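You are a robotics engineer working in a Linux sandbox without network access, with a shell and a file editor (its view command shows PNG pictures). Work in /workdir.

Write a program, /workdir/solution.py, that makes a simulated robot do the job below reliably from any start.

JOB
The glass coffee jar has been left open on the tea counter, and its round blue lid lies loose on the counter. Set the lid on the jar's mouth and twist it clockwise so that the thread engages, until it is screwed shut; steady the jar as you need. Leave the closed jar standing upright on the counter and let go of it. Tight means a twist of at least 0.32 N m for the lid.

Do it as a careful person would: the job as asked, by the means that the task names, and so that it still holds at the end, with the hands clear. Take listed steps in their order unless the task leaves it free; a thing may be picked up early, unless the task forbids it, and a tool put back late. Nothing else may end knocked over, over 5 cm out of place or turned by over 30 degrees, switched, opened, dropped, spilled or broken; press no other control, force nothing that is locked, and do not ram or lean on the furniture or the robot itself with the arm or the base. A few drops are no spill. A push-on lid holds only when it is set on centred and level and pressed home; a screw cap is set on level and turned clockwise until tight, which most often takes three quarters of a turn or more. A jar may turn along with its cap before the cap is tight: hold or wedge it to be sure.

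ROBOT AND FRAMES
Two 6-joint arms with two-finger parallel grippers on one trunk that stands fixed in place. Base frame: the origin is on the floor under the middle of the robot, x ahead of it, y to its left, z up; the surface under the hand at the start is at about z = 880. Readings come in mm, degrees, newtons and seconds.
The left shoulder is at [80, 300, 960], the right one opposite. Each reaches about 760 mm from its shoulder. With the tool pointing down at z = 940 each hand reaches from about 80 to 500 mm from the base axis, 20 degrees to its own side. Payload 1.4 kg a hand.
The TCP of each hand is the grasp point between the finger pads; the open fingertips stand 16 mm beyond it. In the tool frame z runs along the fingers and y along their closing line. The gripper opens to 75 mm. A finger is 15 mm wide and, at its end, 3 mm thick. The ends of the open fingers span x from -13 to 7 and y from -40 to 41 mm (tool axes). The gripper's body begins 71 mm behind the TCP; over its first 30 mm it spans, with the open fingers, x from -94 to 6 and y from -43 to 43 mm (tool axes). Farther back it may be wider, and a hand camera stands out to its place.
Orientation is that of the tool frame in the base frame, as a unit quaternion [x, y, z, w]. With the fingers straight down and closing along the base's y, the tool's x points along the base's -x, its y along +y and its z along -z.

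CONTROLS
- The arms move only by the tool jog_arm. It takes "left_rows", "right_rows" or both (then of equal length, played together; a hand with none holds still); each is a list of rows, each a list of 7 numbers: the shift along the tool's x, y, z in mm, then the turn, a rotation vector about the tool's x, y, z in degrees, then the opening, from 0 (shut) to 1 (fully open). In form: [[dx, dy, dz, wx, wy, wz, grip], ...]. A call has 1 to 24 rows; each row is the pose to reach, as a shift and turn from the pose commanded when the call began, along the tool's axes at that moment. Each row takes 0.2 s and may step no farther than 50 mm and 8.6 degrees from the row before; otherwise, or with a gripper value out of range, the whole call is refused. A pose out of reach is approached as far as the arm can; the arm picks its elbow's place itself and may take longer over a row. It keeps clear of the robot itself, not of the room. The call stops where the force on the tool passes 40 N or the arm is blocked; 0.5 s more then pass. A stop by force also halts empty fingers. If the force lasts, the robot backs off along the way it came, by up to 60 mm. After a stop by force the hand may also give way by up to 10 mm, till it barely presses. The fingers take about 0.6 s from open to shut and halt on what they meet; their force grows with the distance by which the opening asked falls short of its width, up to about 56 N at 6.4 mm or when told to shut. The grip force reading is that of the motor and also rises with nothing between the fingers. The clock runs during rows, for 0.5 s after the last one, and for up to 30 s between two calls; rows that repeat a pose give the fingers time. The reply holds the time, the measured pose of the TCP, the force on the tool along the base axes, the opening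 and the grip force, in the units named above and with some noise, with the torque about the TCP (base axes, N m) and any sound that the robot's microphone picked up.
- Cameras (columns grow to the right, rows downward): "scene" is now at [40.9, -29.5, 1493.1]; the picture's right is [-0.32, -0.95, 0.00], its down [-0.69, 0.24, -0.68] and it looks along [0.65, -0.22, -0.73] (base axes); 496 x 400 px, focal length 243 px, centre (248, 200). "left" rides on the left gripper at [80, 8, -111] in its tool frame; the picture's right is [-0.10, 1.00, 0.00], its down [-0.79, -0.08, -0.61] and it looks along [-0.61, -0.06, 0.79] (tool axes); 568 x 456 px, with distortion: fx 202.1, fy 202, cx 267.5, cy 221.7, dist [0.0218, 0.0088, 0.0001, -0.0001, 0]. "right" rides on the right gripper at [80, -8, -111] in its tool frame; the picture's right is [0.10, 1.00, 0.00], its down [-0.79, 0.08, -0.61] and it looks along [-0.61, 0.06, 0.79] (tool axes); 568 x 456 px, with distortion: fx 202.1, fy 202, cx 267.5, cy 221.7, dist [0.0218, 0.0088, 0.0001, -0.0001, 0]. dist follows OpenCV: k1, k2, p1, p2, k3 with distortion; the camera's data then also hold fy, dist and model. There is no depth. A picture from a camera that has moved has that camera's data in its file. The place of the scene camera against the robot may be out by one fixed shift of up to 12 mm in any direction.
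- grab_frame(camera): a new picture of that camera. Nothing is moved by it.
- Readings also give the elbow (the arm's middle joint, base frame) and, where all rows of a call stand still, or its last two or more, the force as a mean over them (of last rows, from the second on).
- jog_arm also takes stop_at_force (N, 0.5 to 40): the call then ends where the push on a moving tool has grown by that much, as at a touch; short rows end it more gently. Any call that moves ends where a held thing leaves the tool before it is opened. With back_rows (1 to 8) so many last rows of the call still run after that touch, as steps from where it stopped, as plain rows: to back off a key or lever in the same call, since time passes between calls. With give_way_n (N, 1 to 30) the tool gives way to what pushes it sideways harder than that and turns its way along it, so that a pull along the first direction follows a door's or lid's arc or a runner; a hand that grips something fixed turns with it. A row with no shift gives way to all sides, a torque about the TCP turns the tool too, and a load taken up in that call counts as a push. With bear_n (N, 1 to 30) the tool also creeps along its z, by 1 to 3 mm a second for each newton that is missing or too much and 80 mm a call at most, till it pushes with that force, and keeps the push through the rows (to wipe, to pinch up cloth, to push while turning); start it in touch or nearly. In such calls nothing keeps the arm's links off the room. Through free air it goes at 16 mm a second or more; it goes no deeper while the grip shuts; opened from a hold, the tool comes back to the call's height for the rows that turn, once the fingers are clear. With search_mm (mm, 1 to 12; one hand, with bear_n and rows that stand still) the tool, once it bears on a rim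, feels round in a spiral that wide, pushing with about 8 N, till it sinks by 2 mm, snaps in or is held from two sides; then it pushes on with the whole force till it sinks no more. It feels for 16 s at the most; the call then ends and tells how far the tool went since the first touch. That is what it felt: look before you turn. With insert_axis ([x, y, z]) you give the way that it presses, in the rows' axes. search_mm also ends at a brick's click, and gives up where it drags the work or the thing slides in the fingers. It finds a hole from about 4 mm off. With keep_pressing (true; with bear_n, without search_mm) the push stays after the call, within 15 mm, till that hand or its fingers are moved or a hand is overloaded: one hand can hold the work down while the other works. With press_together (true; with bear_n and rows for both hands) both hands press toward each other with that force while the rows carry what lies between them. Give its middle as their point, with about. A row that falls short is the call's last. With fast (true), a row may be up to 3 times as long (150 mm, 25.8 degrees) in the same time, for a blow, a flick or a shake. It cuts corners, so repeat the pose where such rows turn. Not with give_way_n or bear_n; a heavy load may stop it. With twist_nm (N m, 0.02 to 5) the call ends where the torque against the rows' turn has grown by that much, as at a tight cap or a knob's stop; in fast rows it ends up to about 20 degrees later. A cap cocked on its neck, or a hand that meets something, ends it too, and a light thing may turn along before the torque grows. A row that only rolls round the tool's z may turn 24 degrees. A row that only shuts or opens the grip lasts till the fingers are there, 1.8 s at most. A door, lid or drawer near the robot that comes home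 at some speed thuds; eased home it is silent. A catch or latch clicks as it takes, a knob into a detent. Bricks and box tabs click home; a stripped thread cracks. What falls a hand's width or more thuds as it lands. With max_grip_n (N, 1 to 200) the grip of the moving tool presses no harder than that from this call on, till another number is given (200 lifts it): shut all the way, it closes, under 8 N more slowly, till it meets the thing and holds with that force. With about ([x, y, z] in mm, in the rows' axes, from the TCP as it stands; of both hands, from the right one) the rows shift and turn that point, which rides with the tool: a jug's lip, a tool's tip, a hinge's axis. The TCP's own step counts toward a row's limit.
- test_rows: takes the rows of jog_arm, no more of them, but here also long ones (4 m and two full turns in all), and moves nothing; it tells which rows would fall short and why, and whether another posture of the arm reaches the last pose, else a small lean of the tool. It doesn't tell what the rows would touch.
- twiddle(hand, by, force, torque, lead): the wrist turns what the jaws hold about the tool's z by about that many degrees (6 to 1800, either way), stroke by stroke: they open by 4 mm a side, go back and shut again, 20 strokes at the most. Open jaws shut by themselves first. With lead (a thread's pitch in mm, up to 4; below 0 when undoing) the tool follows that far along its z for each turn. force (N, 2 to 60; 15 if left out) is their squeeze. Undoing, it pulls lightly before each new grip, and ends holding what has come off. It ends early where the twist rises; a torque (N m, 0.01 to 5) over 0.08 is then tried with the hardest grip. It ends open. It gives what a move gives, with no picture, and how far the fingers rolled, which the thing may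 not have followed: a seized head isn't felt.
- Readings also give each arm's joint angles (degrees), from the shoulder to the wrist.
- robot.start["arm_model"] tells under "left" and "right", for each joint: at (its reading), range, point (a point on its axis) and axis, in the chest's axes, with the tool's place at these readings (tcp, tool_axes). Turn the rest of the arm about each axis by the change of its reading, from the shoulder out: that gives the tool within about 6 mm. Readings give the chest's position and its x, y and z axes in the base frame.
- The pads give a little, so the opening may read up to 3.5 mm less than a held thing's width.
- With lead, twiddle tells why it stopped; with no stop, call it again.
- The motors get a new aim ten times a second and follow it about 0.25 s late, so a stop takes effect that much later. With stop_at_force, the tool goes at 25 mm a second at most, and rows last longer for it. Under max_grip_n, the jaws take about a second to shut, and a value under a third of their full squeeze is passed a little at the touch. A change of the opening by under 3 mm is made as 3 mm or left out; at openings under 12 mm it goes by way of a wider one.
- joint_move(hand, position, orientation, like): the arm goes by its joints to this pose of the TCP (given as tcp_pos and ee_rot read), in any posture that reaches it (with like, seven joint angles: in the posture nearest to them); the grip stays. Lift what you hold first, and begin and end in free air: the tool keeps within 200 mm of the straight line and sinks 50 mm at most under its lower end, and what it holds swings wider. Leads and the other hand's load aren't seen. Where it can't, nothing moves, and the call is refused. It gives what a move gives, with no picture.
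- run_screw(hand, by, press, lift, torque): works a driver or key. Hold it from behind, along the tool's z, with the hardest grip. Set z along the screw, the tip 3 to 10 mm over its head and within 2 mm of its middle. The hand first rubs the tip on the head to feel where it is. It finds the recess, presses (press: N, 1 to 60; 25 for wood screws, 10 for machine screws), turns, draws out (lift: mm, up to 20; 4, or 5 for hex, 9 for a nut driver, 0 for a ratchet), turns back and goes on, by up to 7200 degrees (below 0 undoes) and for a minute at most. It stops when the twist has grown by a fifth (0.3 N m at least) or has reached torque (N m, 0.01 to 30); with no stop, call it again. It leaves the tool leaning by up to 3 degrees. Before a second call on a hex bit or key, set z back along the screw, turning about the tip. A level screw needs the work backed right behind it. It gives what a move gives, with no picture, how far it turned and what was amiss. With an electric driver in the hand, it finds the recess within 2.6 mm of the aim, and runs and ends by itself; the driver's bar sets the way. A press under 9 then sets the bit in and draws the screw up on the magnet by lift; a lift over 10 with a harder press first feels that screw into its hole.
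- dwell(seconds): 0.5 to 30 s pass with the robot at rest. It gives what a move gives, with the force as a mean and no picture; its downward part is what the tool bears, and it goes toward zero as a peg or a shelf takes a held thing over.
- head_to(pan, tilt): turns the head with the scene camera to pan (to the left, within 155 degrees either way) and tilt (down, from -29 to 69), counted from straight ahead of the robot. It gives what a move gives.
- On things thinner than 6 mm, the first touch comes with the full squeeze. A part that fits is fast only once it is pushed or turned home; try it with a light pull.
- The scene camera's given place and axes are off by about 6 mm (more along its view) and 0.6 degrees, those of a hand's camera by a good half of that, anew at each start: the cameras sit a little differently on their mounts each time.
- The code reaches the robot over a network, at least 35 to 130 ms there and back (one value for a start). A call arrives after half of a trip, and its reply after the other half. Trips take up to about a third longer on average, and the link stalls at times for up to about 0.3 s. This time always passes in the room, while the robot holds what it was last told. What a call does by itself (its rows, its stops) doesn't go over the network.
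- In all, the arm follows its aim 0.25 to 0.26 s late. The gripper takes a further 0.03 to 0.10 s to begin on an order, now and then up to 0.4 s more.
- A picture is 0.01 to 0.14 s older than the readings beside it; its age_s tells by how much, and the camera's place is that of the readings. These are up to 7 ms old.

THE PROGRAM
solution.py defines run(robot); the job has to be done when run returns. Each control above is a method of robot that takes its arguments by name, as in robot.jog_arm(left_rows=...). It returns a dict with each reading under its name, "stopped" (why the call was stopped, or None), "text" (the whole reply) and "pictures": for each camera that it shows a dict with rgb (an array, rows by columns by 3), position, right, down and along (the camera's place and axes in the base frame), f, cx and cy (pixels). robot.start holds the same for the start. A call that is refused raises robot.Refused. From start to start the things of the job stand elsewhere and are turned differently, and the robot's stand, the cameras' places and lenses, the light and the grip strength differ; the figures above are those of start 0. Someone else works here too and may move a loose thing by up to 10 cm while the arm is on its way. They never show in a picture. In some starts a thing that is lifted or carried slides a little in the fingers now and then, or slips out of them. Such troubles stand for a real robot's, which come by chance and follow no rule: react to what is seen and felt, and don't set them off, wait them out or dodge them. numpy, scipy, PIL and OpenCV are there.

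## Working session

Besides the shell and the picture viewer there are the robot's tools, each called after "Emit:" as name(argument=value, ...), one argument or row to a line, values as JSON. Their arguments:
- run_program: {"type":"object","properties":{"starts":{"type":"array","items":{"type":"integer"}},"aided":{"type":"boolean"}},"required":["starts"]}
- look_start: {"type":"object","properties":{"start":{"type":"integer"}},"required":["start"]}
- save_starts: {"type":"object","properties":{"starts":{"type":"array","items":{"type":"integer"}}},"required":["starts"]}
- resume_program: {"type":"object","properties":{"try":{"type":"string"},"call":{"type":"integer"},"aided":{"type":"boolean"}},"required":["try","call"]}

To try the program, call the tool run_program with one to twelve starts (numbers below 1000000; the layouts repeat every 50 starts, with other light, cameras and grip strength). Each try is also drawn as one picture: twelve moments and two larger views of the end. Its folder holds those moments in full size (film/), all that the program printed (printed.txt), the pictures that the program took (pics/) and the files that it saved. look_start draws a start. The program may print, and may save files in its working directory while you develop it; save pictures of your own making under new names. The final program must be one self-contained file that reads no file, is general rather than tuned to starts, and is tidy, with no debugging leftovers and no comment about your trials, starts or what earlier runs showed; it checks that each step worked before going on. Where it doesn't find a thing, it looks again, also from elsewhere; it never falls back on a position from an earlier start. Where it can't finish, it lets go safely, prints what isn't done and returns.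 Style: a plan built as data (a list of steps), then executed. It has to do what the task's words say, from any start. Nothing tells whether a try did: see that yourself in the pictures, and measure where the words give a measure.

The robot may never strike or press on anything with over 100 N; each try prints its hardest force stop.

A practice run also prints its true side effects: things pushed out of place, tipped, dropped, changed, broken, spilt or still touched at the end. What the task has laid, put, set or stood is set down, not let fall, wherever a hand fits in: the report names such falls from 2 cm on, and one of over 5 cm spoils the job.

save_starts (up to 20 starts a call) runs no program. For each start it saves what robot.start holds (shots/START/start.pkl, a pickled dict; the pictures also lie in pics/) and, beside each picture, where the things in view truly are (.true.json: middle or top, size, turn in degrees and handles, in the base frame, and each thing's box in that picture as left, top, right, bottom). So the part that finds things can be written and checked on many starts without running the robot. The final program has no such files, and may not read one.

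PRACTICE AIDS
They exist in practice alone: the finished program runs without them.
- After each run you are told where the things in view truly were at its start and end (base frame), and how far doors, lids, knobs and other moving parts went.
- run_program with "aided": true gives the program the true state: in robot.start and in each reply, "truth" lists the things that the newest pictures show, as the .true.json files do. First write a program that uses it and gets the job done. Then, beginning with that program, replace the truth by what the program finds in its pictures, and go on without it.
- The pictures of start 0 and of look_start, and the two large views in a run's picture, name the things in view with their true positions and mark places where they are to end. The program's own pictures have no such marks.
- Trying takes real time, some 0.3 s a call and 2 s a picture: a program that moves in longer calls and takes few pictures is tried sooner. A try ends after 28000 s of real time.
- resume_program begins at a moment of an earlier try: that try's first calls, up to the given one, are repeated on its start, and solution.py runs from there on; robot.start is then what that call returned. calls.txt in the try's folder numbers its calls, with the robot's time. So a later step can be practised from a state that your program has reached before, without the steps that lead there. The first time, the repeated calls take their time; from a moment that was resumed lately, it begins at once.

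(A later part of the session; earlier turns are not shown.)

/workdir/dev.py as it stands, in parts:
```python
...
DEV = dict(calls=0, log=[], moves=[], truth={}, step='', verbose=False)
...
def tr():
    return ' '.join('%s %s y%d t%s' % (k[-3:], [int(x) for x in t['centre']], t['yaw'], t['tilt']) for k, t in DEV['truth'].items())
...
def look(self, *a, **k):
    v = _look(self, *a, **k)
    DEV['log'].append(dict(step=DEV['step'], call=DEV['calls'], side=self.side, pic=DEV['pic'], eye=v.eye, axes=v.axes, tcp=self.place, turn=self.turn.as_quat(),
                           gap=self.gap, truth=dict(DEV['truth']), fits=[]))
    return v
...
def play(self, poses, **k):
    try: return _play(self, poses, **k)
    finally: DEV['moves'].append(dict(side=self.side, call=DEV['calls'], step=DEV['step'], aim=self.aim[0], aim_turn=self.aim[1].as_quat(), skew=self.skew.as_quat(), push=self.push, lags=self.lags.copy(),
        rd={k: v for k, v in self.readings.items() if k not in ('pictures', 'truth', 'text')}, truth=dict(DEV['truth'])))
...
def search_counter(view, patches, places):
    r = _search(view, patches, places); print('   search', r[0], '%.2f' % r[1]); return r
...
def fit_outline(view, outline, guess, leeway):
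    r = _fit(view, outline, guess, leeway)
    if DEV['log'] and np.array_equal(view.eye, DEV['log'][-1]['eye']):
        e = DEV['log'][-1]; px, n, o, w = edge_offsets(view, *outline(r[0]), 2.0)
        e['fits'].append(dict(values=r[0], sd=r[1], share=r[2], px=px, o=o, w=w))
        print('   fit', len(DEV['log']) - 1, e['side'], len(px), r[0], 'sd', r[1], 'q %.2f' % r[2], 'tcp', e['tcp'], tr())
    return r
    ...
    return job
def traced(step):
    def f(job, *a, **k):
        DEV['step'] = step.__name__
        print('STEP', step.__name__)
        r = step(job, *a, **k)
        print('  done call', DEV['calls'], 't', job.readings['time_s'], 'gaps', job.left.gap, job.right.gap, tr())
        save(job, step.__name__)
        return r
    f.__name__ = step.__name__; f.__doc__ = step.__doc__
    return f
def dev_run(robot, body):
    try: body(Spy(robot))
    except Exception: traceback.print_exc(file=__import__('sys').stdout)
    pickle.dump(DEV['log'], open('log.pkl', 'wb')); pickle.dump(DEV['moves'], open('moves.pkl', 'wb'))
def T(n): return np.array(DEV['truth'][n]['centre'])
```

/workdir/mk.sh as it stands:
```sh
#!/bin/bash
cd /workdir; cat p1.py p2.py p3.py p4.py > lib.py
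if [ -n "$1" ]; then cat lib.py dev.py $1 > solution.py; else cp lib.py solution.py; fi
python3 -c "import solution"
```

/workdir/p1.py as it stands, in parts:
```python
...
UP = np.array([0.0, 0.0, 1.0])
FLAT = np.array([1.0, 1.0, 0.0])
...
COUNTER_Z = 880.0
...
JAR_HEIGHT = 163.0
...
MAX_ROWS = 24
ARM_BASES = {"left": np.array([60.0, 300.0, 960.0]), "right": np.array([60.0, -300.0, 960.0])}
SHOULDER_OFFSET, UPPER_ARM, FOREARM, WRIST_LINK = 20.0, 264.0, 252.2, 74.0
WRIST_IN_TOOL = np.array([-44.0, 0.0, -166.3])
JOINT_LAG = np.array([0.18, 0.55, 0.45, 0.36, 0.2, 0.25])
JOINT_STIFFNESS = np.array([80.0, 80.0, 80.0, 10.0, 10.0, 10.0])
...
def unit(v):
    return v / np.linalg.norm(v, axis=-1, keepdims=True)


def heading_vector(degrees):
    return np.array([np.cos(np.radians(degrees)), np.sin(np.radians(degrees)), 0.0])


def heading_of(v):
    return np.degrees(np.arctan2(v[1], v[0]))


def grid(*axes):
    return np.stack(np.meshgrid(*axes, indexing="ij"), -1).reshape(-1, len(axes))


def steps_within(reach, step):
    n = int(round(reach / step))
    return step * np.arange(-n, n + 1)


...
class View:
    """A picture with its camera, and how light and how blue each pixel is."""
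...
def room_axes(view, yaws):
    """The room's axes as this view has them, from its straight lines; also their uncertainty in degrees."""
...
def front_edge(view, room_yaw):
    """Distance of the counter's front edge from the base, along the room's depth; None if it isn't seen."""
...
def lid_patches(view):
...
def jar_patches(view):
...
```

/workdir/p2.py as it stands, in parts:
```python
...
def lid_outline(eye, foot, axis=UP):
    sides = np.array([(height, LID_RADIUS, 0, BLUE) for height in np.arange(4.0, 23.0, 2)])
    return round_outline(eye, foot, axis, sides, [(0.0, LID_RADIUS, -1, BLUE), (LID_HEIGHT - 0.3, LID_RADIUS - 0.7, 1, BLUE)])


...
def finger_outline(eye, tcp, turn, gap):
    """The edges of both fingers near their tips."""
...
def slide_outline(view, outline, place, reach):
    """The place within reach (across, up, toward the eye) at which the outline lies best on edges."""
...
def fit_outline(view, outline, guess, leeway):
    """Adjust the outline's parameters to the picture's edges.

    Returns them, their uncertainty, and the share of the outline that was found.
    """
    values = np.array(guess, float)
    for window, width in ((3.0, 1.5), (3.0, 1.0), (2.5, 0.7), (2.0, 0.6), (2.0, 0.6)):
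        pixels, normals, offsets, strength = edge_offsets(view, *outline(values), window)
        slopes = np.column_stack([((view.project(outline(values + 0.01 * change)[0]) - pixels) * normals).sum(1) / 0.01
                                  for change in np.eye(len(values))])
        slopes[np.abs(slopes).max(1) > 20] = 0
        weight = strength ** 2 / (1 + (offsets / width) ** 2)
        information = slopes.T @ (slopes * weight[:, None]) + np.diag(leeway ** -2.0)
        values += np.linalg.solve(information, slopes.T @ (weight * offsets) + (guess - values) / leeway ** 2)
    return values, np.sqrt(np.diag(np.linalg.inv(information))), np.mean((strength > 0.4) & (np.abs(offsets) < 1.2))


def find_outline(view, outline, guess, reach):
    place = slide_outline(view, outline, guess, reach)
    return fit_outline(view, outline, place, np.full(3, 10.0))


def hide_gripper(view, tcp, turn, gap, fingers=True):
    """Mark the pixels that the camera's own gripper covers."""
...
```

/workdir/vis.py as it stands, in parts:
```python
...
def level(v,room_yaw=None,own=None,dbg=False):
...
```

```bash
cd /workdir && cat > p3.py <<'E'


# ---------------------------------------------------------------- the hands

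class Trouble(Exception):
    """A step did not work."""


def tool_turn(heading, lean):
    """Fingers along this heading, leaning up from straight down by this much, closing line level."""
    return Rot.from_euler("ZY", [heading, 180 - lean], degrees=True)


def wrist_angles(swing, turn):
    """Pitch, yaw and roll of the tool against the plane of an arm that is swung by this much (radians)."""
    return (Rot.from_euler("z", -swing) * turn * Rot.from_euler("y", -np.pi / 2)).as_euler("YZX")


def joint_angles(side, place, turn):
    """The six joint angles for a tool pose, each from its neutral place, and the reach that is left over."""
    wrist = place + turn.apply(WRIST_IN_TOOL) - ARM_BASES[side]
    swing = np.arctan2(wrist[1], wrist[0])
    pitch, yaw, roll = wrist_angles(swing, turn)
    out = np.hypot(*wrist[:2]) - SHOULDER_OFFSET - WRIST_LINK * np.cos(pitch)
    up = wrist[2] + WRIST_LINK * np.sin(pitch)
    span = np.hypot(out, up)
    elbow = np.arccos(np.clip((span ** 2 - UPPER_ARM ** 2 - FOREARM ** 2) / (2 * UPPER_ARM * FOREARM), -1, 0.95))
    shoulder = np.arctan2(out, up) - np.arctan2(FOREARM * np.sin(elbow), UPPER_ARM + FOREARM * np.cos(elbow))
    nod = pitch - shoulder - elbow + np.radians(76.2)
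    return np.degrees([swing, shoulder, elbow, nod, yaw, roll]), UPPER_ARM + FOREARM - span


def tool_pose(side, angles):
    """The tool's place and turn at these joint angles."""
    swing, shoulder, elbow, nod, yaw, roll = np.radians(angles)
    pitch = shoulder + elbow + nod - np.radians(76.2)
    out = SHOULDER_OFFSET + UPPER_ARM * np.sin(shoulder) + FOREARM * np.sin(shoulder + elbow) + WRIST_LINK * np.cos(pitch)
    up = UPPER_ARM * np.cos(shoulder) + FOREARM * np.cos(shoulder + elbow) - WRIST_LINK * np.sin(pitch)
    turn = Rot.from_euler("z", swing) * Rot.from_euler("YZX", [pitch, yaw, roll]) * Rot.from_euler("y", np.pi / 2)
    return ARM_BASES[side] + [out * np.cos(swing), out * np.sin(swing), up] - turn.apply(WRIST_IN_TOOL), turn


def straight(start, end, step):
    """Poses (place, turn) from after start up to end, step mm and half as many degrees apart at the most."""
    shift, rotation = end[0] - start[0], (end[1] * start[1].inv()).as_rotvec(degrees=True)
    count = 1 + int(max(np.linalg.norm(shift) / step, np.linalg.norm(rotation) / min(7.0, step / 2)))
    return [(start[0] + share * shift, Rot.from_rotvec(share * rotation, degrees=True) * start[1])
            for share in np.arange(1, count + 1) / count]


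class Hand:
    """One arm. It keeps its commanded pose, how its joints lag, and how hand and camera truly stand."""

    def __init__(self, robot, side, readings):
        self.robot, self.side, self.readings = robot, side, readings
        self.aim, self.opening = self.read_pose, 1.0
        self.lags = np.array([-JOINT_LAG, JOINT_LAG])  # behind the command, going backward and going forward
        self.offsets = np.zeros(6)  # from the joint angles that are read to the true ones
        self.push = 0.0  # the downward force that the command allows for
        first, (place, turn) = View(robot.start["pictures"][side]), self.read_pose
        self.given_mount = self.mount = turn.inv().apply(first.eye - place)
        self.mount_turn = turn.inv() * Rot.from_matrix(first.axes)
        self.find_mount(first)

    def reading(self, name):
        return np.array(self.readings[f"{self.side}_{name}"], float)

    @property
    def read_pose(self):
        return self.reading("tcp_pos"), Rot.from_quat(self.reading("ee_rot"))

    @property
    def angles(self):
        return joint_angles(self.side, *self.read_pose)[0]

    @property
    def pose(self):
        return tool_pose(self.side, self.angles + self.offsets)

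    @property
    def place(self):
        return self.pose[0]

    @property
    def turn(self):
        return self.pose[1]

    @property
    def ahead(self):
        return unit(self.turn.apply(UP) * FLAT)

    @property
    def gap(self):
        return float(self.reading("finger_gap"))

    def heading_to(self, place):
        return heading_of(place - ARM_BASES[self.side])

    def spare_reach(self, place, turn):
        return joint_angles(self.side, place, turn)[1]

    def given_pose(self, view):
        """The tool's pose as it was read with this picture."""
        turn = Rot.from_matrix(view.axes) * self.mount_turn.inv()
        return view.eye - turn.apply(self.given_mount), turn

    def find_mount(self, view):
        """Learn where the camera truly sits, from where it sees its own fingertips."""
        place, turn = self.given_pose(view)
        place, share = find_outline(view, lambda at: finger_outline(view.eye, at, turn, self.gap), place, (13, 13, 20))
        if share > 0.75:
            self.mount = turn.inv().apply(view.eye - place)

    def look(self, room_yaw):
        """A picture from this hand, with the camera's pose put right by the fingertips and the room's lines."""
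        view = View(self.robot.grab_frame(camera=self.side)["pictures"][self.side])
        if self.mount is self.given_mount and self.opening == 1:
            self.find_mount(view)
        read_place, read_turn = self.given_pose(view)
        self.readings.update({f"{self.side}_tcp_pos": read_place, f"{self.side}_ee_rot": read_turn.as_quat()})

        def stand():
            place, turn = self.pose
            view.axes, view.eye = (turn * self.mount_turn).as_matrix(), place + turn.apply(self.mount)
            hide_gripper(view, place, turn, self.gap)

        stand()
        seen_axes, doubt = room_axes(view, room_yaw + steps_within(9, 1.5))
        true_turn = Rot.from_euler("z", room_yaw, degrees=True) * Rot.from_matrix(seen_axes.T) * self.turn
        swing = np.radians(self.angles[0])
        offsets = np.degrees(wrist_angles(swing, true_turn) - wrist_angles(swing, read_turn))
        if doubt < 0.45 and np.linalg.norm(offsets) < 12:
            self.offsets[3:] = offsets
            stand()
        return view

    def play(self, commands):
        """Run through commanded poses, one a row."""
        for first in range(0, len(commands), MAX_ROWS):
            part, back = commands[first:first + MAX_ROWS], self.aim[1].inv()
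            rows = [[*map(float, back.apply(place - self.aim[0])), *map(float, (back * turn).as_rotvec(degrees=True)),
                     self.opening] for place, turn in part]
            self.readings.update(self.robot.jog_arm(**{f"{self.side}_rows": rows}))
            if self.readings["stopped"]:
                self.aim, self.push = self.read_pose, 0.0
                raise Trouble(self.readings["stopped"])
            self.aim = part[-1]

    def strain(self, angles, push):
        """How far each joint gives under a push downward."""
        height = tool_pose(self.side, angles)[0][2]
        levers = np.array([height - tool_pose(self.side, angles + np.degrees(1e-3) * joint)[0][2] for joint in np.eye(6)])
        return np.degrees(push * levers / JOINT_STIFFNESS)

    def follow(self, poses, push=None, free=False):
        """Run through true poses, each joint commanded beyond them by its lag and for a push downward.

        After a move through free air, what the joints have missed corrects their lags.
        """
        last, (backward, width) = self.angles, (self.lags[0], self.lags[1] - self.lags[0])
        lag = joint_angles(self.side, *self.aim)[0] - last - self.strain(last, self.push)
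        forward = np.clip((lag - backward) / width, 0, 1)
        commands = [self.aim]
        for pose, force in zip(poses, np.linspace(self.push, self.push if push is None else push, len(poses) + 1)[1:]):
            angles = joint_angles(self.side, *pose)[0] - self.offsets
            forward, last, self.push = np.clip(forward + (angles - last) / 0.1, 0, 1), angles, force
            lag = backward + forward * width + (self.strain(angles, force) if force else 0)
            commands += straight(commands[-1], tool_pose(self.side, angles + lag), 45.0)
        self.play(commands[1:])
        if free:
            lags = self.lags + np.clip(last - self.angles, -1, 1) * [0.8 - 0.45 * forward, 0.35 + 0.45 * forward]
            half = np.clip((lags[1] - lags[0]) / 2, 0.5 * JOINT_LAG, 1.6 * JOINT_LAG)
            self.lags = lags.mean(0) + [-half, half]

    def move(self, place, turn=None, step=20.0, push=None, free=True):
        self.follow(straight(self.pose, (place, self.turn if turn is None else turn), step), push, free)

    def creep(self, place, turn, stride=11.0):
        """Go to a pose in short moves, each of which makes up for what the one before has missed."""
        for pose in straight(self.pose, (place, turn), stride):
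            self.move(*pose, step=5.0)

    def settle(self, place, turn, within, tries=3):
        """Move to a pose, again and again till it is reached within so many mm."""
        for _ in range(tries):
            if np.linalg.norm(place - self.place) > within:
                self.move(place, turn, step=6.0)

    def relax(self):
        self.follow([self.pose] * 3, push=0.0)

    def grip(self, opening):
        self.opening = opening
        self.play([self.aim] * 2)
E
python3 - <<'E'
s=open('/workdir/p2.py').read()
s=s.replace('''    """Adjust the outline's parameters to the picture's edges.

    Returns them, their uncertainty, and the share of the outline that was found.
    """''','''    """Adjust the outline's parameters to the picture's edges. Returns them, and the share of it that was found."""''')
s=s.replace("return values, np.sqrt(np.diag(np.linalg.inv(information))), np.mean(","return values, np.mean(")
open('/workdir/p2.py','w').write(s)
s=open('/workdir/dev.py').read()
s=s.replace("skew=self.skew.as_quat()","offsets=self.offsets.copy()").replace("sd=r[1], share=r[2]","share=r[1]").replace("'sd', r[1], 'q %.2f' % r[2], 'tcp', e['tcp']","'q %.2f' % r[1], 'off', e['offsets'][3:]").replace("gap=self.gap, truth","gap=self.gap, offsets=self.offsets.copy(), truth")
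s=s.replace("""def traced(step):""","""def trace_plan():
    PLAN[:] = [s._replace(action=traced(s.action)) for s in PLAN]
def traced(step):""")
s=s.replace("traceback.print_exc(file=__import__('sys').stdout)","print('CRASH', traceback.format_exc())")
s=s.replace("    pickle.dump(DEV['log'], open(","    print(('END ' + tr()).ljust(1500))\n    pickle.dump(DEV['log'], open(")
open('/workdir/dev.py','w').write(s)
E
cat > p4.py <<'E'


# ---------------------------------------------------------------- the job

PARKED = {"left": np.array([330.0, 330.0, 1060.0]), "right": np.array([330.0, -330.0, 1060.0])}
HEAD_POSES = [(-3, 50), (-22, 44), (20, 44)]
# A grip: the fingers' lean, the height over the thing's foot, how far short of its axis, and the openings that fit.
Grip = namedtuple("Grip", "lean height short gaps")
NECK_GRIP = Grip(62.0, 152.0, 0.0, (54.0, 67.0))
WAIST_GRIP = Grip(90.0, 60.0, 7.0, (69.5, 74.7))
LID_GRIP = Grip(52.0, 18.5, 4.0, (61.0, 67.0))
WAIST_HEADING = 25.0
JAR_WEIGHT = 4.5
CARRY_HEIGHT = 13.0
# The jar is closed at a spot where the right camera clears the counter's edge and the left hand can swing round it.
SPOT_FROM_EDGE, SPOT_FROM_LEFT_ARM = 58.0, 545.0
ROOM_FOR_LID = 140.0
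# The lid's way onto the mouth: ahead of the mouth's middle, above the rim, its tilt, and the push downward.
HOOK_PATH = [(-5, 10, 12, 0.0), (-5, 0, 12, 0.0), (-5, -1, 12, 1.5), (2, -4, 12, 1.5), (1, -6, 0, 1.5), (0, -10, 0, 2.0)]
TIGHT_TWIST = 0.5
ROUNDS = 8


def grip_pose(grip, foot, heading, back=0.0, above=0.0):
    return foot + (grip.height + above) * UP - (grip.short + back) * heading_vector(heading), tool_turn(heading, grip.lean)


class Job:
    def __init__(self, robot):
        self.robot, self.readings = robot, dict(robot.start)
        self.left, self.right = (Hand(robot, side, self.readings) for side in ("left", "right"))
        self.room_yaw = self.edge = self.spot = None
        self.jar = self.lid = None  # their feet, as the head sees them
        self.lid_on_jar = self.engaged = self.tight = False
        self.neck = self.waist = None  # the jar's foot, while the right hand is round its neck or its waist
        self.lid_rest = self.cap = None  # the held lid's foot: where it can be laid down, or where it sits on the jar

    # ---- finding things

    @property
    def leftward(self):
        return heading_vector(self.room_yaw + 90)

    def on_counter(self, depth, sideways):
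        return (np.multiply.outer(self.edge + depth, heading_vector(self.room_yaw))
                + np.multiply.outer(sideways, self.leftward) + COUNTER_Z * UP)

    def park(self, hand):
        if np.linalg.norm(hand.place - PARKED[hand.side]) > 40:
            hand.move(hand.place - 60 * heading_vector(hand.angles[0] + hand.angles[4]) + 40 * UP, step=12.0)
        hand.move(PARKED[hand.side], tool_turn(0, 45), step=25.0)

    def counter_views(self):
        """Pictures of the counter from one place after another."""
        for pan, tilt in HEAD_POSES:
            self.readings.update(self.robot.head_to(pan=pan, tilt=tilt))
            view = View(self.robot.grab_frame(camera="scene")["pictures"]["scene"])
            axes, doubt = room_axes(view, steps_within(30, 1.5))
            if doubt > 0.5:
                continue
            if self.edge is None:
                self.room_yaw = heading_of(axes[:, 0])
            view.axes = Rot.from_euler("z", self.room_yaw, degrees=True).as_matrix() @ axes.T @ view.axes
            self.edge = self.edge or front_edge(view, self.room_yaw)
            if self.edge:
                yield view
        for hand, heading in ((self.left, -40), (self.right, 40)) if self.edge else ():
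            hand.move(PARKED[hand.side], tool_turn(heading, 30))
            view = hand.look(self.room_yaw)
            self.park(hand)
            yield view

    def survey(self):
        self.jar = self.lid = None
        for view in self.counter_views():
            places = self.on_counter(*grid(np.arange(10, 330, 6), np.arange(-420, 400, 6)).T)
            if self.jar is None:
                place, score = search_counter(view, jar_patches(view), places)
                if score < 0.5:
                    continue
                self.jar = place
            on_jar = self.jar + grid(steps_within(12, 4), steps_within(12, 4), [145.0, 160.0])
            place, score = search_counter(view, lid_patches(view), np.vstack([places, on_jar]))
            if score > 0.6:
                self.lid, self.lid_on_jar = place, place[2] > COUNTER_Z
                self.engaged, self.tight = self.engaged and self.lid_on_jar, self.tight and self.lid_on_jar
                spots = self.on_counter(SPOT_FROM_EDGE, np.arange(-20.0, 80.0))
                self.spot = spots[np.abs(np.linalg.norm(spots - ARM_BASES["left"], axis=1) - SPOT_FROM_LEFT_ARM).argmin()]
                return
        raise Trouble("no jar is seen standing on the counter" if self.jar is None else "the lid is not seen")

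    def see(self, view, outline, guess, reach, least):
        place, share = find_outline(view, lambda at: outline(view.eye, at), guess, reach)
        if share < least:
            raise Trouble("it is not where it was seen before")
        return place

    def approach(self, hand, outline, grip, foot, heading, stations, least):
        """Go through stations (back from the grip, above it), looking anew at each. Returns the thing's foot."""
        for number, station in enumerate(stations):
            hand.move(*grip_pose(grip, foot, heading, *station), step=12.0 if number else 20.0)
            foot = self.see(hand.look(self.room_yaw), outline, foot, (10, 10, 15) if number else (32, 25, 40), least)
        return foot

    def take(self, hand, grip):
        hand.grip(0.0)
        self.check_hold(hand, grip)

    def check_hold(self, hand, grip):
        if not grip.gaps[0] < hand.gap < grip.gaps[1]:
            raise Trouble(f"the {hand.side} hand has no proper hold, at an opening of {hand.gap} mm")

    # ---- the jar

    def room_lacking(self):
        return 0.0 if self.lid_on_jar else max(ROOM_FOR_LID - (self.lid - self.jar) @ self.leftward, 0.0)

    def jar_must_move(self):
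        return self.room_lacking() or np.linalg.norm(self.spot - self.jar) > 15

    def take_neck(self):
        hand, heading = self.right, self.right.heading_to(self.jar)
        self.neck = self.approach(hand, jar_outline, NECK_GRIP, self.jar, heading, [(130, 0), (60, 0)], 0.25)
        hand.creep(*grip_pose(NECK_GRIP, self.neck, heading), stride=22.0)
        self.take(hand, NECK_GRIP)

    def carry_jar(self, goal):
        hand, start, end = self.right, self.neck, self.neck + goal - self.jar
        for foot, step in ((start, 2.5), (end, 12.0)):
            pose = grip_pose(NECK_GRIP, foot, hand.heading_to(foot), above=CARRY_HEIGHT)
            hand.move(*pose, step, push=-JAR_WEIGHT)
            hand.settle(*pose, within=5.0)
        self.jar, self.neck = goal, end
        self.set_jar_down()
        self.check_hold(hand, NECK_GRIP)

    def set_jar_down(self):
        hand = self.right
        hand.move(hand.place * FLAT + (self.neck[2] + NECK_GRIP.height) * UP, step=2.5, free=False)
        hand.relax()

    def make_room_for_lid(self):
        self.carry_jar(self.jar - (self.room_lacking() + 15) * self.leftward)

    def bring_jar(self):
        self.carry_jar(self.spot)
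        self.leave_neck()

    def leave_neck(self):
        hand = self.right
        hand.grip(1.0)
        hand.move(hand.place - 100 * hand.ahead, step=12.0)
        self.neck = None

    def take_waist(self):
        hand, heading = self.right, self.room_yaw + WAIST_HEADING
        foot = self.approach(hand, jar_outline, WAIST_GRIP, self.jar, heading, [(110, 90), (70, 65)], 0.25)
        hand.move(*grip_pose(WAIST_GRIP, foot, heading, back=60), step=10.0)
        self.waist = foot
        hand.creep(*grip_pose(WAIST_GRIP, foot, heading, back=40))
        hand.creep(*grip_pose(WAIST_GRIP, foot, heading))
        self.take(hand, WAIST_GRIP)

    def leave_waist(self):
        hand = self.right
        hand.grip(1.0)
        hand.move(hand.place - 70 * hand.ahead, step=6.0)
        self.waist = None

    # ---- the lid

    def lid_approach(self):
        """Close the left hand on the lid where it lies. Returns its foot."""
        hand, heading = self.left, self.left.heading_to(self.lid)
        stations = [(85, 15), (40, 8)] if self.lid_on_jar else [(66, 52), (26, 26), (8, 6)]
        hand.move(*grip_pose(LID_GRIP, self.lid, heading, *np.add(stations[0], 30)), step=25.0)
        foot = self.approach(hand, lid_outline, LID_GRIP, self.lid, heading, stations, 0.5)
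        hand.creep(*grip_pose(LID_GRIP, foot, heading))
        hand.settle(*grip_pose(LID_GRIP, foot, heading), within=2.5)
        self.take(hand, LID_GRIP)
        return foot

    def take_lid(self):
        hand = self.left
        foot = self.lid_approach()
        self.lid_rest = self.on_counter(90, self.spot @ self.leftward + 190) + (foot - self.lid) * UP
        hand.move(hand.place + (30 if self.lid_on_jar else CARRY_HEIGHT) * UP, step=5.0)
        self.carry_lid_aside()
        self.check_hold(hand, LID_GRIP)

    def carry_lid_aside(self):
        hand = self.left
        place, turn = grip_pose(LID_GRIP, self.lid_rest, hand.heading_to(self.lid_rest), above=CARRY_HEIGHT)
        if hand.place[2] > place[2] + 60:
            hand.move(hand.place * FLAT + (place[2] + JAR_HEIGHT + 15) * UP, step=10.0, push=0.0)
            hand.move(place + (JAR_HEIGHT + 15) * UP - 30 * hand.ahead, turn)
        hand.move(place, turn, step=15.0)

    def lay_lid_down(self):
        hand = self.left
        self.carry_lid_aside()
        hand.move(hand.place - CARRY_HEIGHT * UP, step=3.0, push=1.0, free=False)
        hand.relax()

    def see_held_lid(self, view):
        """The held lid's foot and axis in tool axes."""
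        hand, (place, turn) = self.left, self.left.pose
        frame = turn * tool_turn(0, LID_GRIP.lean).inv()
        hide_gripper(view, place, turn, hand.gap, fingers=False)

        def axis(tilts):
            return frame.apply(unit(np.r_[np.radians(tilts), 1.0]))

        guess = place + frame.apply([LID_GRIP.short, 0, -LID_GRIP.height])
        foot = slide_outline(view, lambda at: lid_outline(view.eye, at, axis([0, 0])), guess, (5, 12, 15))
        values, share = fit_outline(view, lambda v: lid_outline(view.eye, v[:3], axis(v[3:])),
                                    np.r_[foot, 0, 0], np.array([10, 10, 10, 3.0, 1.5]))
        hide_gripper(view, place, turn, hand.gap)
        if share < 0.6:
            raise Trouble("the lid has shifted in the fingers")
        return turn.inv().apply(values[:3] - place), turn.inv().apply(axis(values[3:]))

    def hover_lid(self, foot, reach):
        """Bring the held lid just over the mouth. Returns the jar's foot, and the lid's foot and level turn."""
        hand = self.left
        for _ in range(6):
            view = hand.look(self.room_yaw)
            held, axis = self.see_held_lid(view)
            foot, reach = self.see(view, jar_outline, foot, reach, 0.15), (8, 8, 10)
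            turn = tool_turn(hand.heading_to(foot), LID_GRIP.lean)
            turn = Rot.from_rotvec(np.cross(turn.apply(axis), UP)) * turn
            miss = foot + (JAR_HEIGHT + 12) * UP - hand.place - hand.turn.apply(held)
            if abs(miss @ np.cross(UP, hand.ahead)) < 0.9 and np.linalg.norm(miss) < 5:
                break
            hand.settle(foot + (JAR_HEIGHT + 12) * UP - turn.apply(held), turn, within=0.7, tries=1)
        return foot, held, turn

    def seat_lid(self):
        hand = self.left
        self.check_hold(hand, LID_GRIP)
        near, turn = grip_pose(LID_GRIP, self.jar, hand.heading_to(self.jar), 45, JAR_HEIGHT + 25)
        hand.move(near + 110 * self.leftward, turn)
        hand.move(near, turn)
        foot, reach = self.jar, (32, 25, 40)
        for _ in range(5):
            foot, held, turn = self.hover_lid(foot, reach)
            ahead, rim, reach = heading_vector(hand.angles[0]), foot + JAR_HEIGHT * UP, (8, 8, 10)
            for forward, height, tilt, push in HOOK_PATH:
                tilted = Rot.from_rotvec(tilt * np.cross(ahead, UP), degrees=True) * turn
                hand.move(rim + forward * ahead + height * UP - tilted.apply(held), tilted, 2.5, push, free=height > 5)
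            lid = hand.place + hand.turn.apply(held)
            if lid[2] < rim[2] - 8:
                self.cap, self.lid_rest, self.lid_on_jar, self.engaged = lid, None, True, True
                return
            hand.move(rim + 12 * UP - turn.apply(held), turn, 4.0, push=0.0)
        raise Trouble("the lid does not go onto the mouth")

    def take_cap(self):
        self.cap = self.lid_approach()

    def swing_range(self):
        """The left hand's first and last heading in a clockwise stroke."""
        hand, radial = self.left, self.left.heading_to(self.cap)
        headings = np.arange(min(radial + 35, self.room_yaw + WAIST_HEADING - 22), radial - 35, -1.0)
        spare = np.array([hand.spare_reach(*grip_pose(LID_GRIP, self.cap, heading)) for heading in headings])
        return headings[(spare > 20) | (np.abs(headings - radial) < 12)][[0, -1]]

    def stroke(self, end, push):
        """Turn the lid clockwise about its axis, up to a heading. Returns how far, and whether it got tight."""
        hand, (place, turn) = self.left, self.left.pose
        whole, turned, step = heading_of(hand.ahead) - end, 0.0, 4.0
        while turned < whole - 1:
            angles = np.linspace(turned, min(turned + step, whole), 2 + int(step / 4))[1:]
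            spins = [Rot.from_euler("z", -angle, degrees=True) for angle in (*angles, angles[-1])]
            hand.follow([(self.cap + spin.apply(place - self.cap), spin * turn) for spin in spins], push)
            turned, twist = angles[-1], (hand.reading("moment")[2] - self.right.reading("moment")[2]) / 2
            self.check_hold(hand, LID_GRIP)
            self.check_hold(self.right, WAIST_GRIP)
            if twist > TIGHT_TWIST:
                return turned, True
            step = 4.0 if twist > 0.2 else min(2 * step, 11.0)
        return turned, False

    def regrip(self, heading):
        hand = self.left
        hand.relax()
        hand.grip(1.0)
        start = heading_of(hand.ahead)
        headings = np.linspace(start, heading, 2 + int(abs(heading - start) / 5))
        hand.follow([grip_pose(LID_GRIP, self.cap, h) for h in (*headings, heading)], free=True)
        self.take(hand, LID_GRIP)

    def screw_lid(self):
        hand, (first, last) = self.left, self.swing_range()
        height = hand.place[2]
        turned, tight = self.stroke(last, 1.5)
        self.cap = self.cap + (hand.place[2] - height) * UP
        while turned < 900:
            self.regrip((first + last) / 2 if tight else first)
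            more, again = self.stroke(last, 1.0)
            if tight and again:
                self.tight = True
                return
            turned, tight = turned + more, again
        raise Trouble("the lid turns without getting tight")

    # ---- the end

    def let_go(self):
        """Set down whatever is held, and take both hands clear."""
        if self.cap is not None:
            self.left.relax()
        elif self.lid_rest is not None and self.left.gap > 20:
            self.lay_lid_down()
        self.lid_rest = self.cap = None
        if self.neck is not None:
            self.set_jar_down()
            self.leave_neck()
        if self.waist is not None:
            self.leave_waist()
        for hand in (self.right, self.left):
            if hand.opening < 1:
                hand.grip(1.0)
            self.park(hand)

    def inspect(self):
        self.survey()
        if not self.tight:
            raise Trouble("the lid is not on the jar")


Step = namedtuple("Step", "what action needed", defaults=[lambda job: True])
PLAN = [
    Step("take the hands out of the view", Job.let_go),
    Step("find the jar and the lid", Job.survey),
    Step("lift the loose lid off the jar", Job.take_lid, lambda job: job.lid_on_jar and not job.engaged),
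    Step("take the jar by its neck", Job.take_neck, Job.jar_must_move),
    Step("move the jar away from the lid", Job.make_room_for_lid, Job.room_lacking),
    Step("pick up the lid", Job.take_lid, lambda job: not job.lid_on_jar),
    Step("stand the jar between the hands", Job.bring_jar, lambda job: job.neck is not None),
    Step("hold the jar by its waist", Job.take_waist),
    Step("take hold of the lid on the jar", Job.take_cap, lambda job: job.engaged),
    Step("set the lid on the jar's mouth", Job.seat_lid, lambda job: not job.engaged),
    Step("screw the lid tight", Job.screw_lid),
    Step("let go of the jar", Job.let_go),
    Step("see that the closed jar stands", Job.inspect),
]


def run(robot):
    job = Job(robot)
    for _ in range(ROUNDS):
        try:
            for step in PLAN:
                if step.needed(job):
                    step.action(job)
            print("Done: the lid is screwed tight and the jar stands on the counter.")
            return
        except (Trouble, robot.Refused) as trouble:
            print(f"Could not {step.what}: {trouble}.")
    job.let_go()
    print("Not done: the lid is not screwed tight.")
E
cat > x3.py <<'E'
_run=run
def run(robot):
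    trace_plan(); dev_run(robot,_run)
E
./mk.sh x3.py
```

```text
(no output)
```

Emit:
run_program(
  starts=[0,1,2,3],
  aided=true,
)

```text
start 0: the program ran to its end; ended at 193 s after 130 calls; force stops 0; side effects: none; picture: runs/020_start0/film.png
truly, at the start (base frame, mm): coffee jar middle [550.0, -88.0, 961.0], turned -63.0 degrees; lid middle [590.0, 23.0, 893.0], turned -7.0 degrees; tea counter drawer 1 middle [664.0, -167.0, 710.0], slid to 0.0 (shut 0.0, open 391.0); microwave door middle [371.0, -700.0, 1021.0], turned to 0.0 degrees (shut 0.0, open 100.0); kettle switch middle [780.0, 486.0, 918.0], turned to 0.0 degrees (shut 0.0, open 14.0); mug middle [849.0, -250.0, 927.0], turned -42.0 degrees
truly, at the end (base frame, mm): coffee jar middle [544.0, 9.0, 961.0], turned -55.0 degrees; lid middle [544.0, 9.0, 1033.0], turned 77.0 degrees; microwave door middle [371.0, -700.0, 1021.0], turned to 0.0 degrees (shut 0.0, open 100.0)
truly, parts that move: tea counter drawer 1 slides from 0 (shut) to 391 (open) mm: 0 at the start, 0 to 0 on the way, 0 at the end; microwave door turns from 0 (shut) to 100 (open) degrees: 0 at the start, 0 to 0 on the way, 0 at the end; kettle switch turns from 0 (shut) to 14 (open) degrees: 0 at the start, 0 to 0 on the way, 0 at the end; tea counter drawer 2 slides from 0 (shut) to 391 (open) mm: -0 at the start, -0 to -0 on the way, -0 at the end
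 64.8 75.0 jar [545, 9, 962] y-54 t0 lid [545, 9, 1034] y78 t0
   mv 124 r 7 F p0.0 [410.6 -41.3 983.7] h17 err [-0.6 -0.2  2. ] 0.4 Mz 0.08 0.07 g 64.8 75.0 jar [545, 9, 962] y-54 t0 lid [545, 9, 1034] y77 t0
   mv 125 r 13 F p0.0 [ 331.8 -330.6 1058.9] h-0 err [ 1.8 -0.6 -1.1] 0.4 Mz 0.09 -0.08 g 64.8 75.0 jar [545, 9, 962] y-55 t0 lid [545, 9, 1034] y77 t0
   mv 127 l 7 F p0.0 [ 480.5   53.1 1083.2] h-36 err [-0.1  0.   2.2] 0.1 Mz 0.07 -0.04 g 74.9 75.0 jar [544, 9, 961] y-55 t0 lid [544, 9, 1033] y77 t0
   mv 128 l 13 F p0.0 [ 328.7  329.6 1060.2] h0 err [-1.3 -0.4  0.2] 0.3 Mz 0.11 -0.07 g 74.9 75.0 jar [544, 9, 961] y-55 t0 lid [544, 9, 1033] y77 t0
  done call 128 t 191.7 gaps 74.9 75.0 jar [544, 9, 961] y-55 t0 lid [544, 9, 1033] y77 t0
STEP inspect
   search [557.4   8.4 880. ] 0.85
   search [ 556.4    8.4 1025. ] 0.87
  done call 130 t 192.8 gaps 74.9 75.0 jar [544, 9, 961] y-55 t0 lid [544, 9, 1033] y77 t0
Done: the lid is screwed tight and the jar stands on the counter.
END jar [544, 9, 961] y-55 t0 lid [544, 9, 1033] y77 t0

start 1: the program ran to its end; ended at 210 s after 143 calls; force stops 0; side effects: none; picture: runs/020_start1/film.png
truly, at the start (base frame, mm): coffee jar middle [588.0, -52.0, 961.0], turned -170.0 degrees; lid middle [640.0, 64.0, 893.0], turned -3.0 degrees; microwave door middle [465.0, -672.0, 1021.0], turned to 0.0 degrees (shut 0.0, open 100.0); tea counter drawer 1 middle [725.0, -122.0, 710.0], slid to 0.0 (shut 0.0, open 391.0)
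truly, at the end (base frame, mm): coffee jar middle [598.0, 49.0, 961.0], turned -159.0 degrees; microwave door middle [465.0, -672.0, 1021.0], turned to 0.0 degrees (shut 0.0, open 100.0); lid middle [598.0, 49.0, 1033.0], turned 85.0 degrees
truly, parts that move: microwave door turns from 0 (shut) to 100 (open) degrees: 0 at the start, 0 to 0 on the way, 0 at the end; tea counter drawer 1 slides from 0 (shut) to 391 (open) mm: 0 at the start, 0 to 0 on the way, 0 at the end; tea counter drawer 2 slides from 0 (shut) to 391 (open) mm: -0 at the start, -0 to -0 on the way, -0 at the end; kettle switch turns from 0 (shut) to 14 (open) degrees: 0 at the start, 0 to 0 on the way, 0 at the end
99, 49, 962] y-160 t1 lid [600, 50, 1034] y83 t1
   mv 137 r 7 F p0.0 [451.5   4.2 984.2] h22 err [-0.1 -0.8 -0.1] 0.5 Mz 0.05 0.05 g 64.7 75.0 jar [599, 49, 962] y-160 t1 lid [600, 50, 1034] y83 t1
   mv 138 r 15 F p0.0 [ 330.1 -330.9 1058.6] h0 err [ 0.1 -0.9 -1.4] 0.1 Mz 0.06 -0.08 g 64.7 75.0 jar [599, 49, 962] y-160 t1 lid [600, 50, 1034] y83 t1
   mv 140 l 7 F p0.0 [ 545.2   92.  1079.6] h-30 err [0.6 0.3 2.3] 0.1 Mz 0.08 -0.02 g 74.8 75.0 jar [598, 49, 961] y-159 t0 lid [598, 49, 1033] y85 t0
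   mv 141 l 13 F p0.0 [ 327.5  330.5 1061.3] h0 err [-2.5  0.5  1.3] 0.5 Mz 0.07 -0.06 g 74.8 75.0 jar [598, 49, 961] y-159 t0 lid [598, 49, 1033] y85 t0
  done call 141 t 208.3 gaps 74.8 75.0 jar [598, 49, 961] y-159 t0 lid [598, 49, 1033] y85 t0
STEP inspect
   search [600.6  54.2 880. ] 0.77
   search [ 599.6   52.2 1025. ] 0.86
  done call 143 t 209.4 gaps 74.8 75.0 jar [598, 49, 961] y-159 t0 lid [598, 49, 1033] y85 t0
Done: the lid is screwed tight and the jar stands on the counter.
END jar [598, 49, 961] y-159 t0 lid [598, 49, 1033] y85 t0

start 2: the program ran to its end; ended at 299 s after 198 calls; force stops 0; side effects: none; picture: runs/020_start2/film.png
truly, at the start (base frame, mm): coffee jar middle [595.0, -164.0, 961.0], turned 165.0 degrees; lid middle [626.0, 117.0, 893.0], turned 2.0 degrees; microwave door middle [524.0, -632.0, 1021.0], turned to 0.0 degrees (shut 0.0, open 100.0); tea counter drawer 1 middle [729.0, -59.0, 710.0], slid to 0.0 (shut 0.0, open 391.0)
truly, at the end (base frame, mm): coffee jar middle [584.0, 116.0, 961.0], turned -177.0 degrees; lid middle [584.0, 116.0, 1033.0], turned 98.0 degrees; microwave door middle [524.0, -632.0, 1021.0], turned to 0.0 degrees (shut 0.0, open 100.0)
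truly, parts that move: microwave door turns from 0 (shut) to 100 (open) degrees: 0 at the start, 0 to 0 on the way, 0 at the end; tea counter drawer 1 slides from 0 (shut) to 391 (open) mm: 0 at the start, 0 to 0 on the way, 0 at the end; tea counter drawer 2 slides from 0 (shut) to 391 (open) mm: -0 at the start, -0 to -0 on the way, -0 at the end; kettle switch turns from 0 (shut) to 14 (open) degrees: 0 at the start, 0 to 0 on the way, 0 at the end
-177 t2 lid [587, 117, 1034] y98 t2
   mv 192 r 7 F p0.0 [455.6  49.2 981.3] h26 err [ 0.2 -0.5  0.7] 0.2 Mz 0.11 0.05 g 63.8 75.0 jar [585, 116, 962] y-177 t2 lid [587, 117, 1034] y98 t2
   mv 193 r 17 F p0.0 [ 330.4 -330.4 1060.1] h0 err [ 0.4 -0.4  0.1] 0.9 Mz 0.1 -0.06 g 63.8 75.0 jar [585, 116, 962] y-177 t2 lid [587, 117, 1034] y98 t2
   mv 195 l 7 F p0.0 [ 521.8  156.  1078.2] h-33 err [-1.8 -1.  -0.5] 0.2 Mz 0.1 -0.05 g 74.8 75.0 jar [584, 116, 961] y-177 t0 lid [584, 116, 1033] y98 t0
   mv 196 l 11 F p0.0 [ 333.9  329.2 1063.9] h0 err [ 3.9 -0.8  3.9] 0.8 Mz 0.01 -0.04 g 74.8 75.0 jar [584, 116, 961] y-177 t0 lid [584, 116, 1033] y98 t0
  done call 196 t 298.1 gaps 74.8 75.0 jar [584, 116, 961] y-177 t0 lid [584, 116, 1033] y98 t0
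STEP inspect
   search [585.2 107.4 880. ] 0.70
   search [ 582.2  106.4 1025. ] 0.86
  done call 198 t 299.2 gaps 74.8 75.0 jar [584, 116, 961] y-177 t0 lid [584, 116, 1033] y98 t0
Done: the lid is screwed tight and the jar stands on the counter.
END jar [584, 116, 961] y-177 t0 lid [584, 116, 1033] y98 t0

start 3: the program ran to its end; ended at 228 s after 149 calls; force stops 0; side effects: none; picture: runs/020_start3/film.png
truly, at the start (base frame, mm): coffee jar middle [553.0, -98.0, 961.0], turned 47.0 degrees; lid middle [594.0, 19.0, 893.0], turned -4.0 degrees; tea counter drawer 1 middle [677.0, -167.0, 710.0], slid to 0.0 (shut 0.0, open 391.0); kettle switch middle [759.0, 491.0, 918.0], turned to 0.0 degrees (shut 0.0, open 14.0)
truly, at the end (base frame, mm): coffee jar middle [552.0, 59.0, 961.0], turned 62.0 degrees; lid middle [552.0, 59.0, 1034.0], turned 93.0 degrees; microwave door middle [413.0, -714.0, 1021.0], turned to 0.0 degrees (shut 0.0, open 100.0)
truly, parts that move: tea counter drawer 1 slides from 0 (shut) to 391 (open) mm: 0 at the start, 0 to 0 on the way, 0 at the end; kettle switch turns from 0 (shut) to 14 (open) degrees: 0 at the start, 0 to 0 on the way, 0 at the end; microwave door turns from 0 (shut) to 100 (open) degrees: 0 at the start, 0 to 0 on the way, 0 at the end; tea counter drawer 2 slides from 0 (shut) to 391 (open) mm: -0 at the start, -0 to -0 on the way, -0 at the end; kettle lid turns from 0 (shut) to 82 (open) degrees: -0 at the start, -0 to -0 on the way, -0 at the end
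4.9 jar [554, 59, 962] y62 t1 lid [555, 59, 1034] y93 t1
   mv 143 r 7 F p0.0 [419.2  -0.4 988.1] h21 err [ 1.  -0.9  2.9] 0.3 Mz 0.07 0.05 g 64.1 74.9 jar [553, 59, 962] y62 t1 lid [555, 59, 1034] y93 t1
   mv 144 r 14 F p0.0 [ 333.3 -330.1 1058.7] h-0 err [ 3.3 -0.1 -1.3] 0.6 Mz 0.02 -0.08 g 64.1 74.9 jar [553, 59, 962] y62 t1 lid [554, 58, 1034] y93 t1
   mv 146 l 7 F p0.0 [ 506.2   91.2 1080.7] h-34 err [-0.3  0.   0. ] 0.4 Mz 0.08 -0.07 g 74.9 74.9 jar [552, 59, 961] y62 t0 lid [552, 59, 1034] y93 t0
   mv 147 l 12 F p0.0 [ 331.2  328.  1063. ] h0 err [ 1.2 -2.   3. ] 0.3 Mz 0.07 -0.06 g 74.9 74.9 jar [552, 59, 961] y62 t0 lid [552, 59, 1034] y93 t0
  done call 147 t 226.8 gaps 74.9 74.9 jar [552, 59, 961] y62 t0 lid [552, 59, 1034] y93 t0
STEP inspect
   search [569.9  50.2 880. ] 0.67
   search [ 564.9   52.2 1025. ] 0.85
  done call 149 t 227.9 gaps 74.9 74.9 jar [552, 59, 961] y62 t0 lid [552, 59, 1034] y93 t0
Done: the lid is screwed tight and the jar stands on the counter.
END jar [552, 59, 961] y62 t0 lid [552, 59, 1034] y93 t0
```

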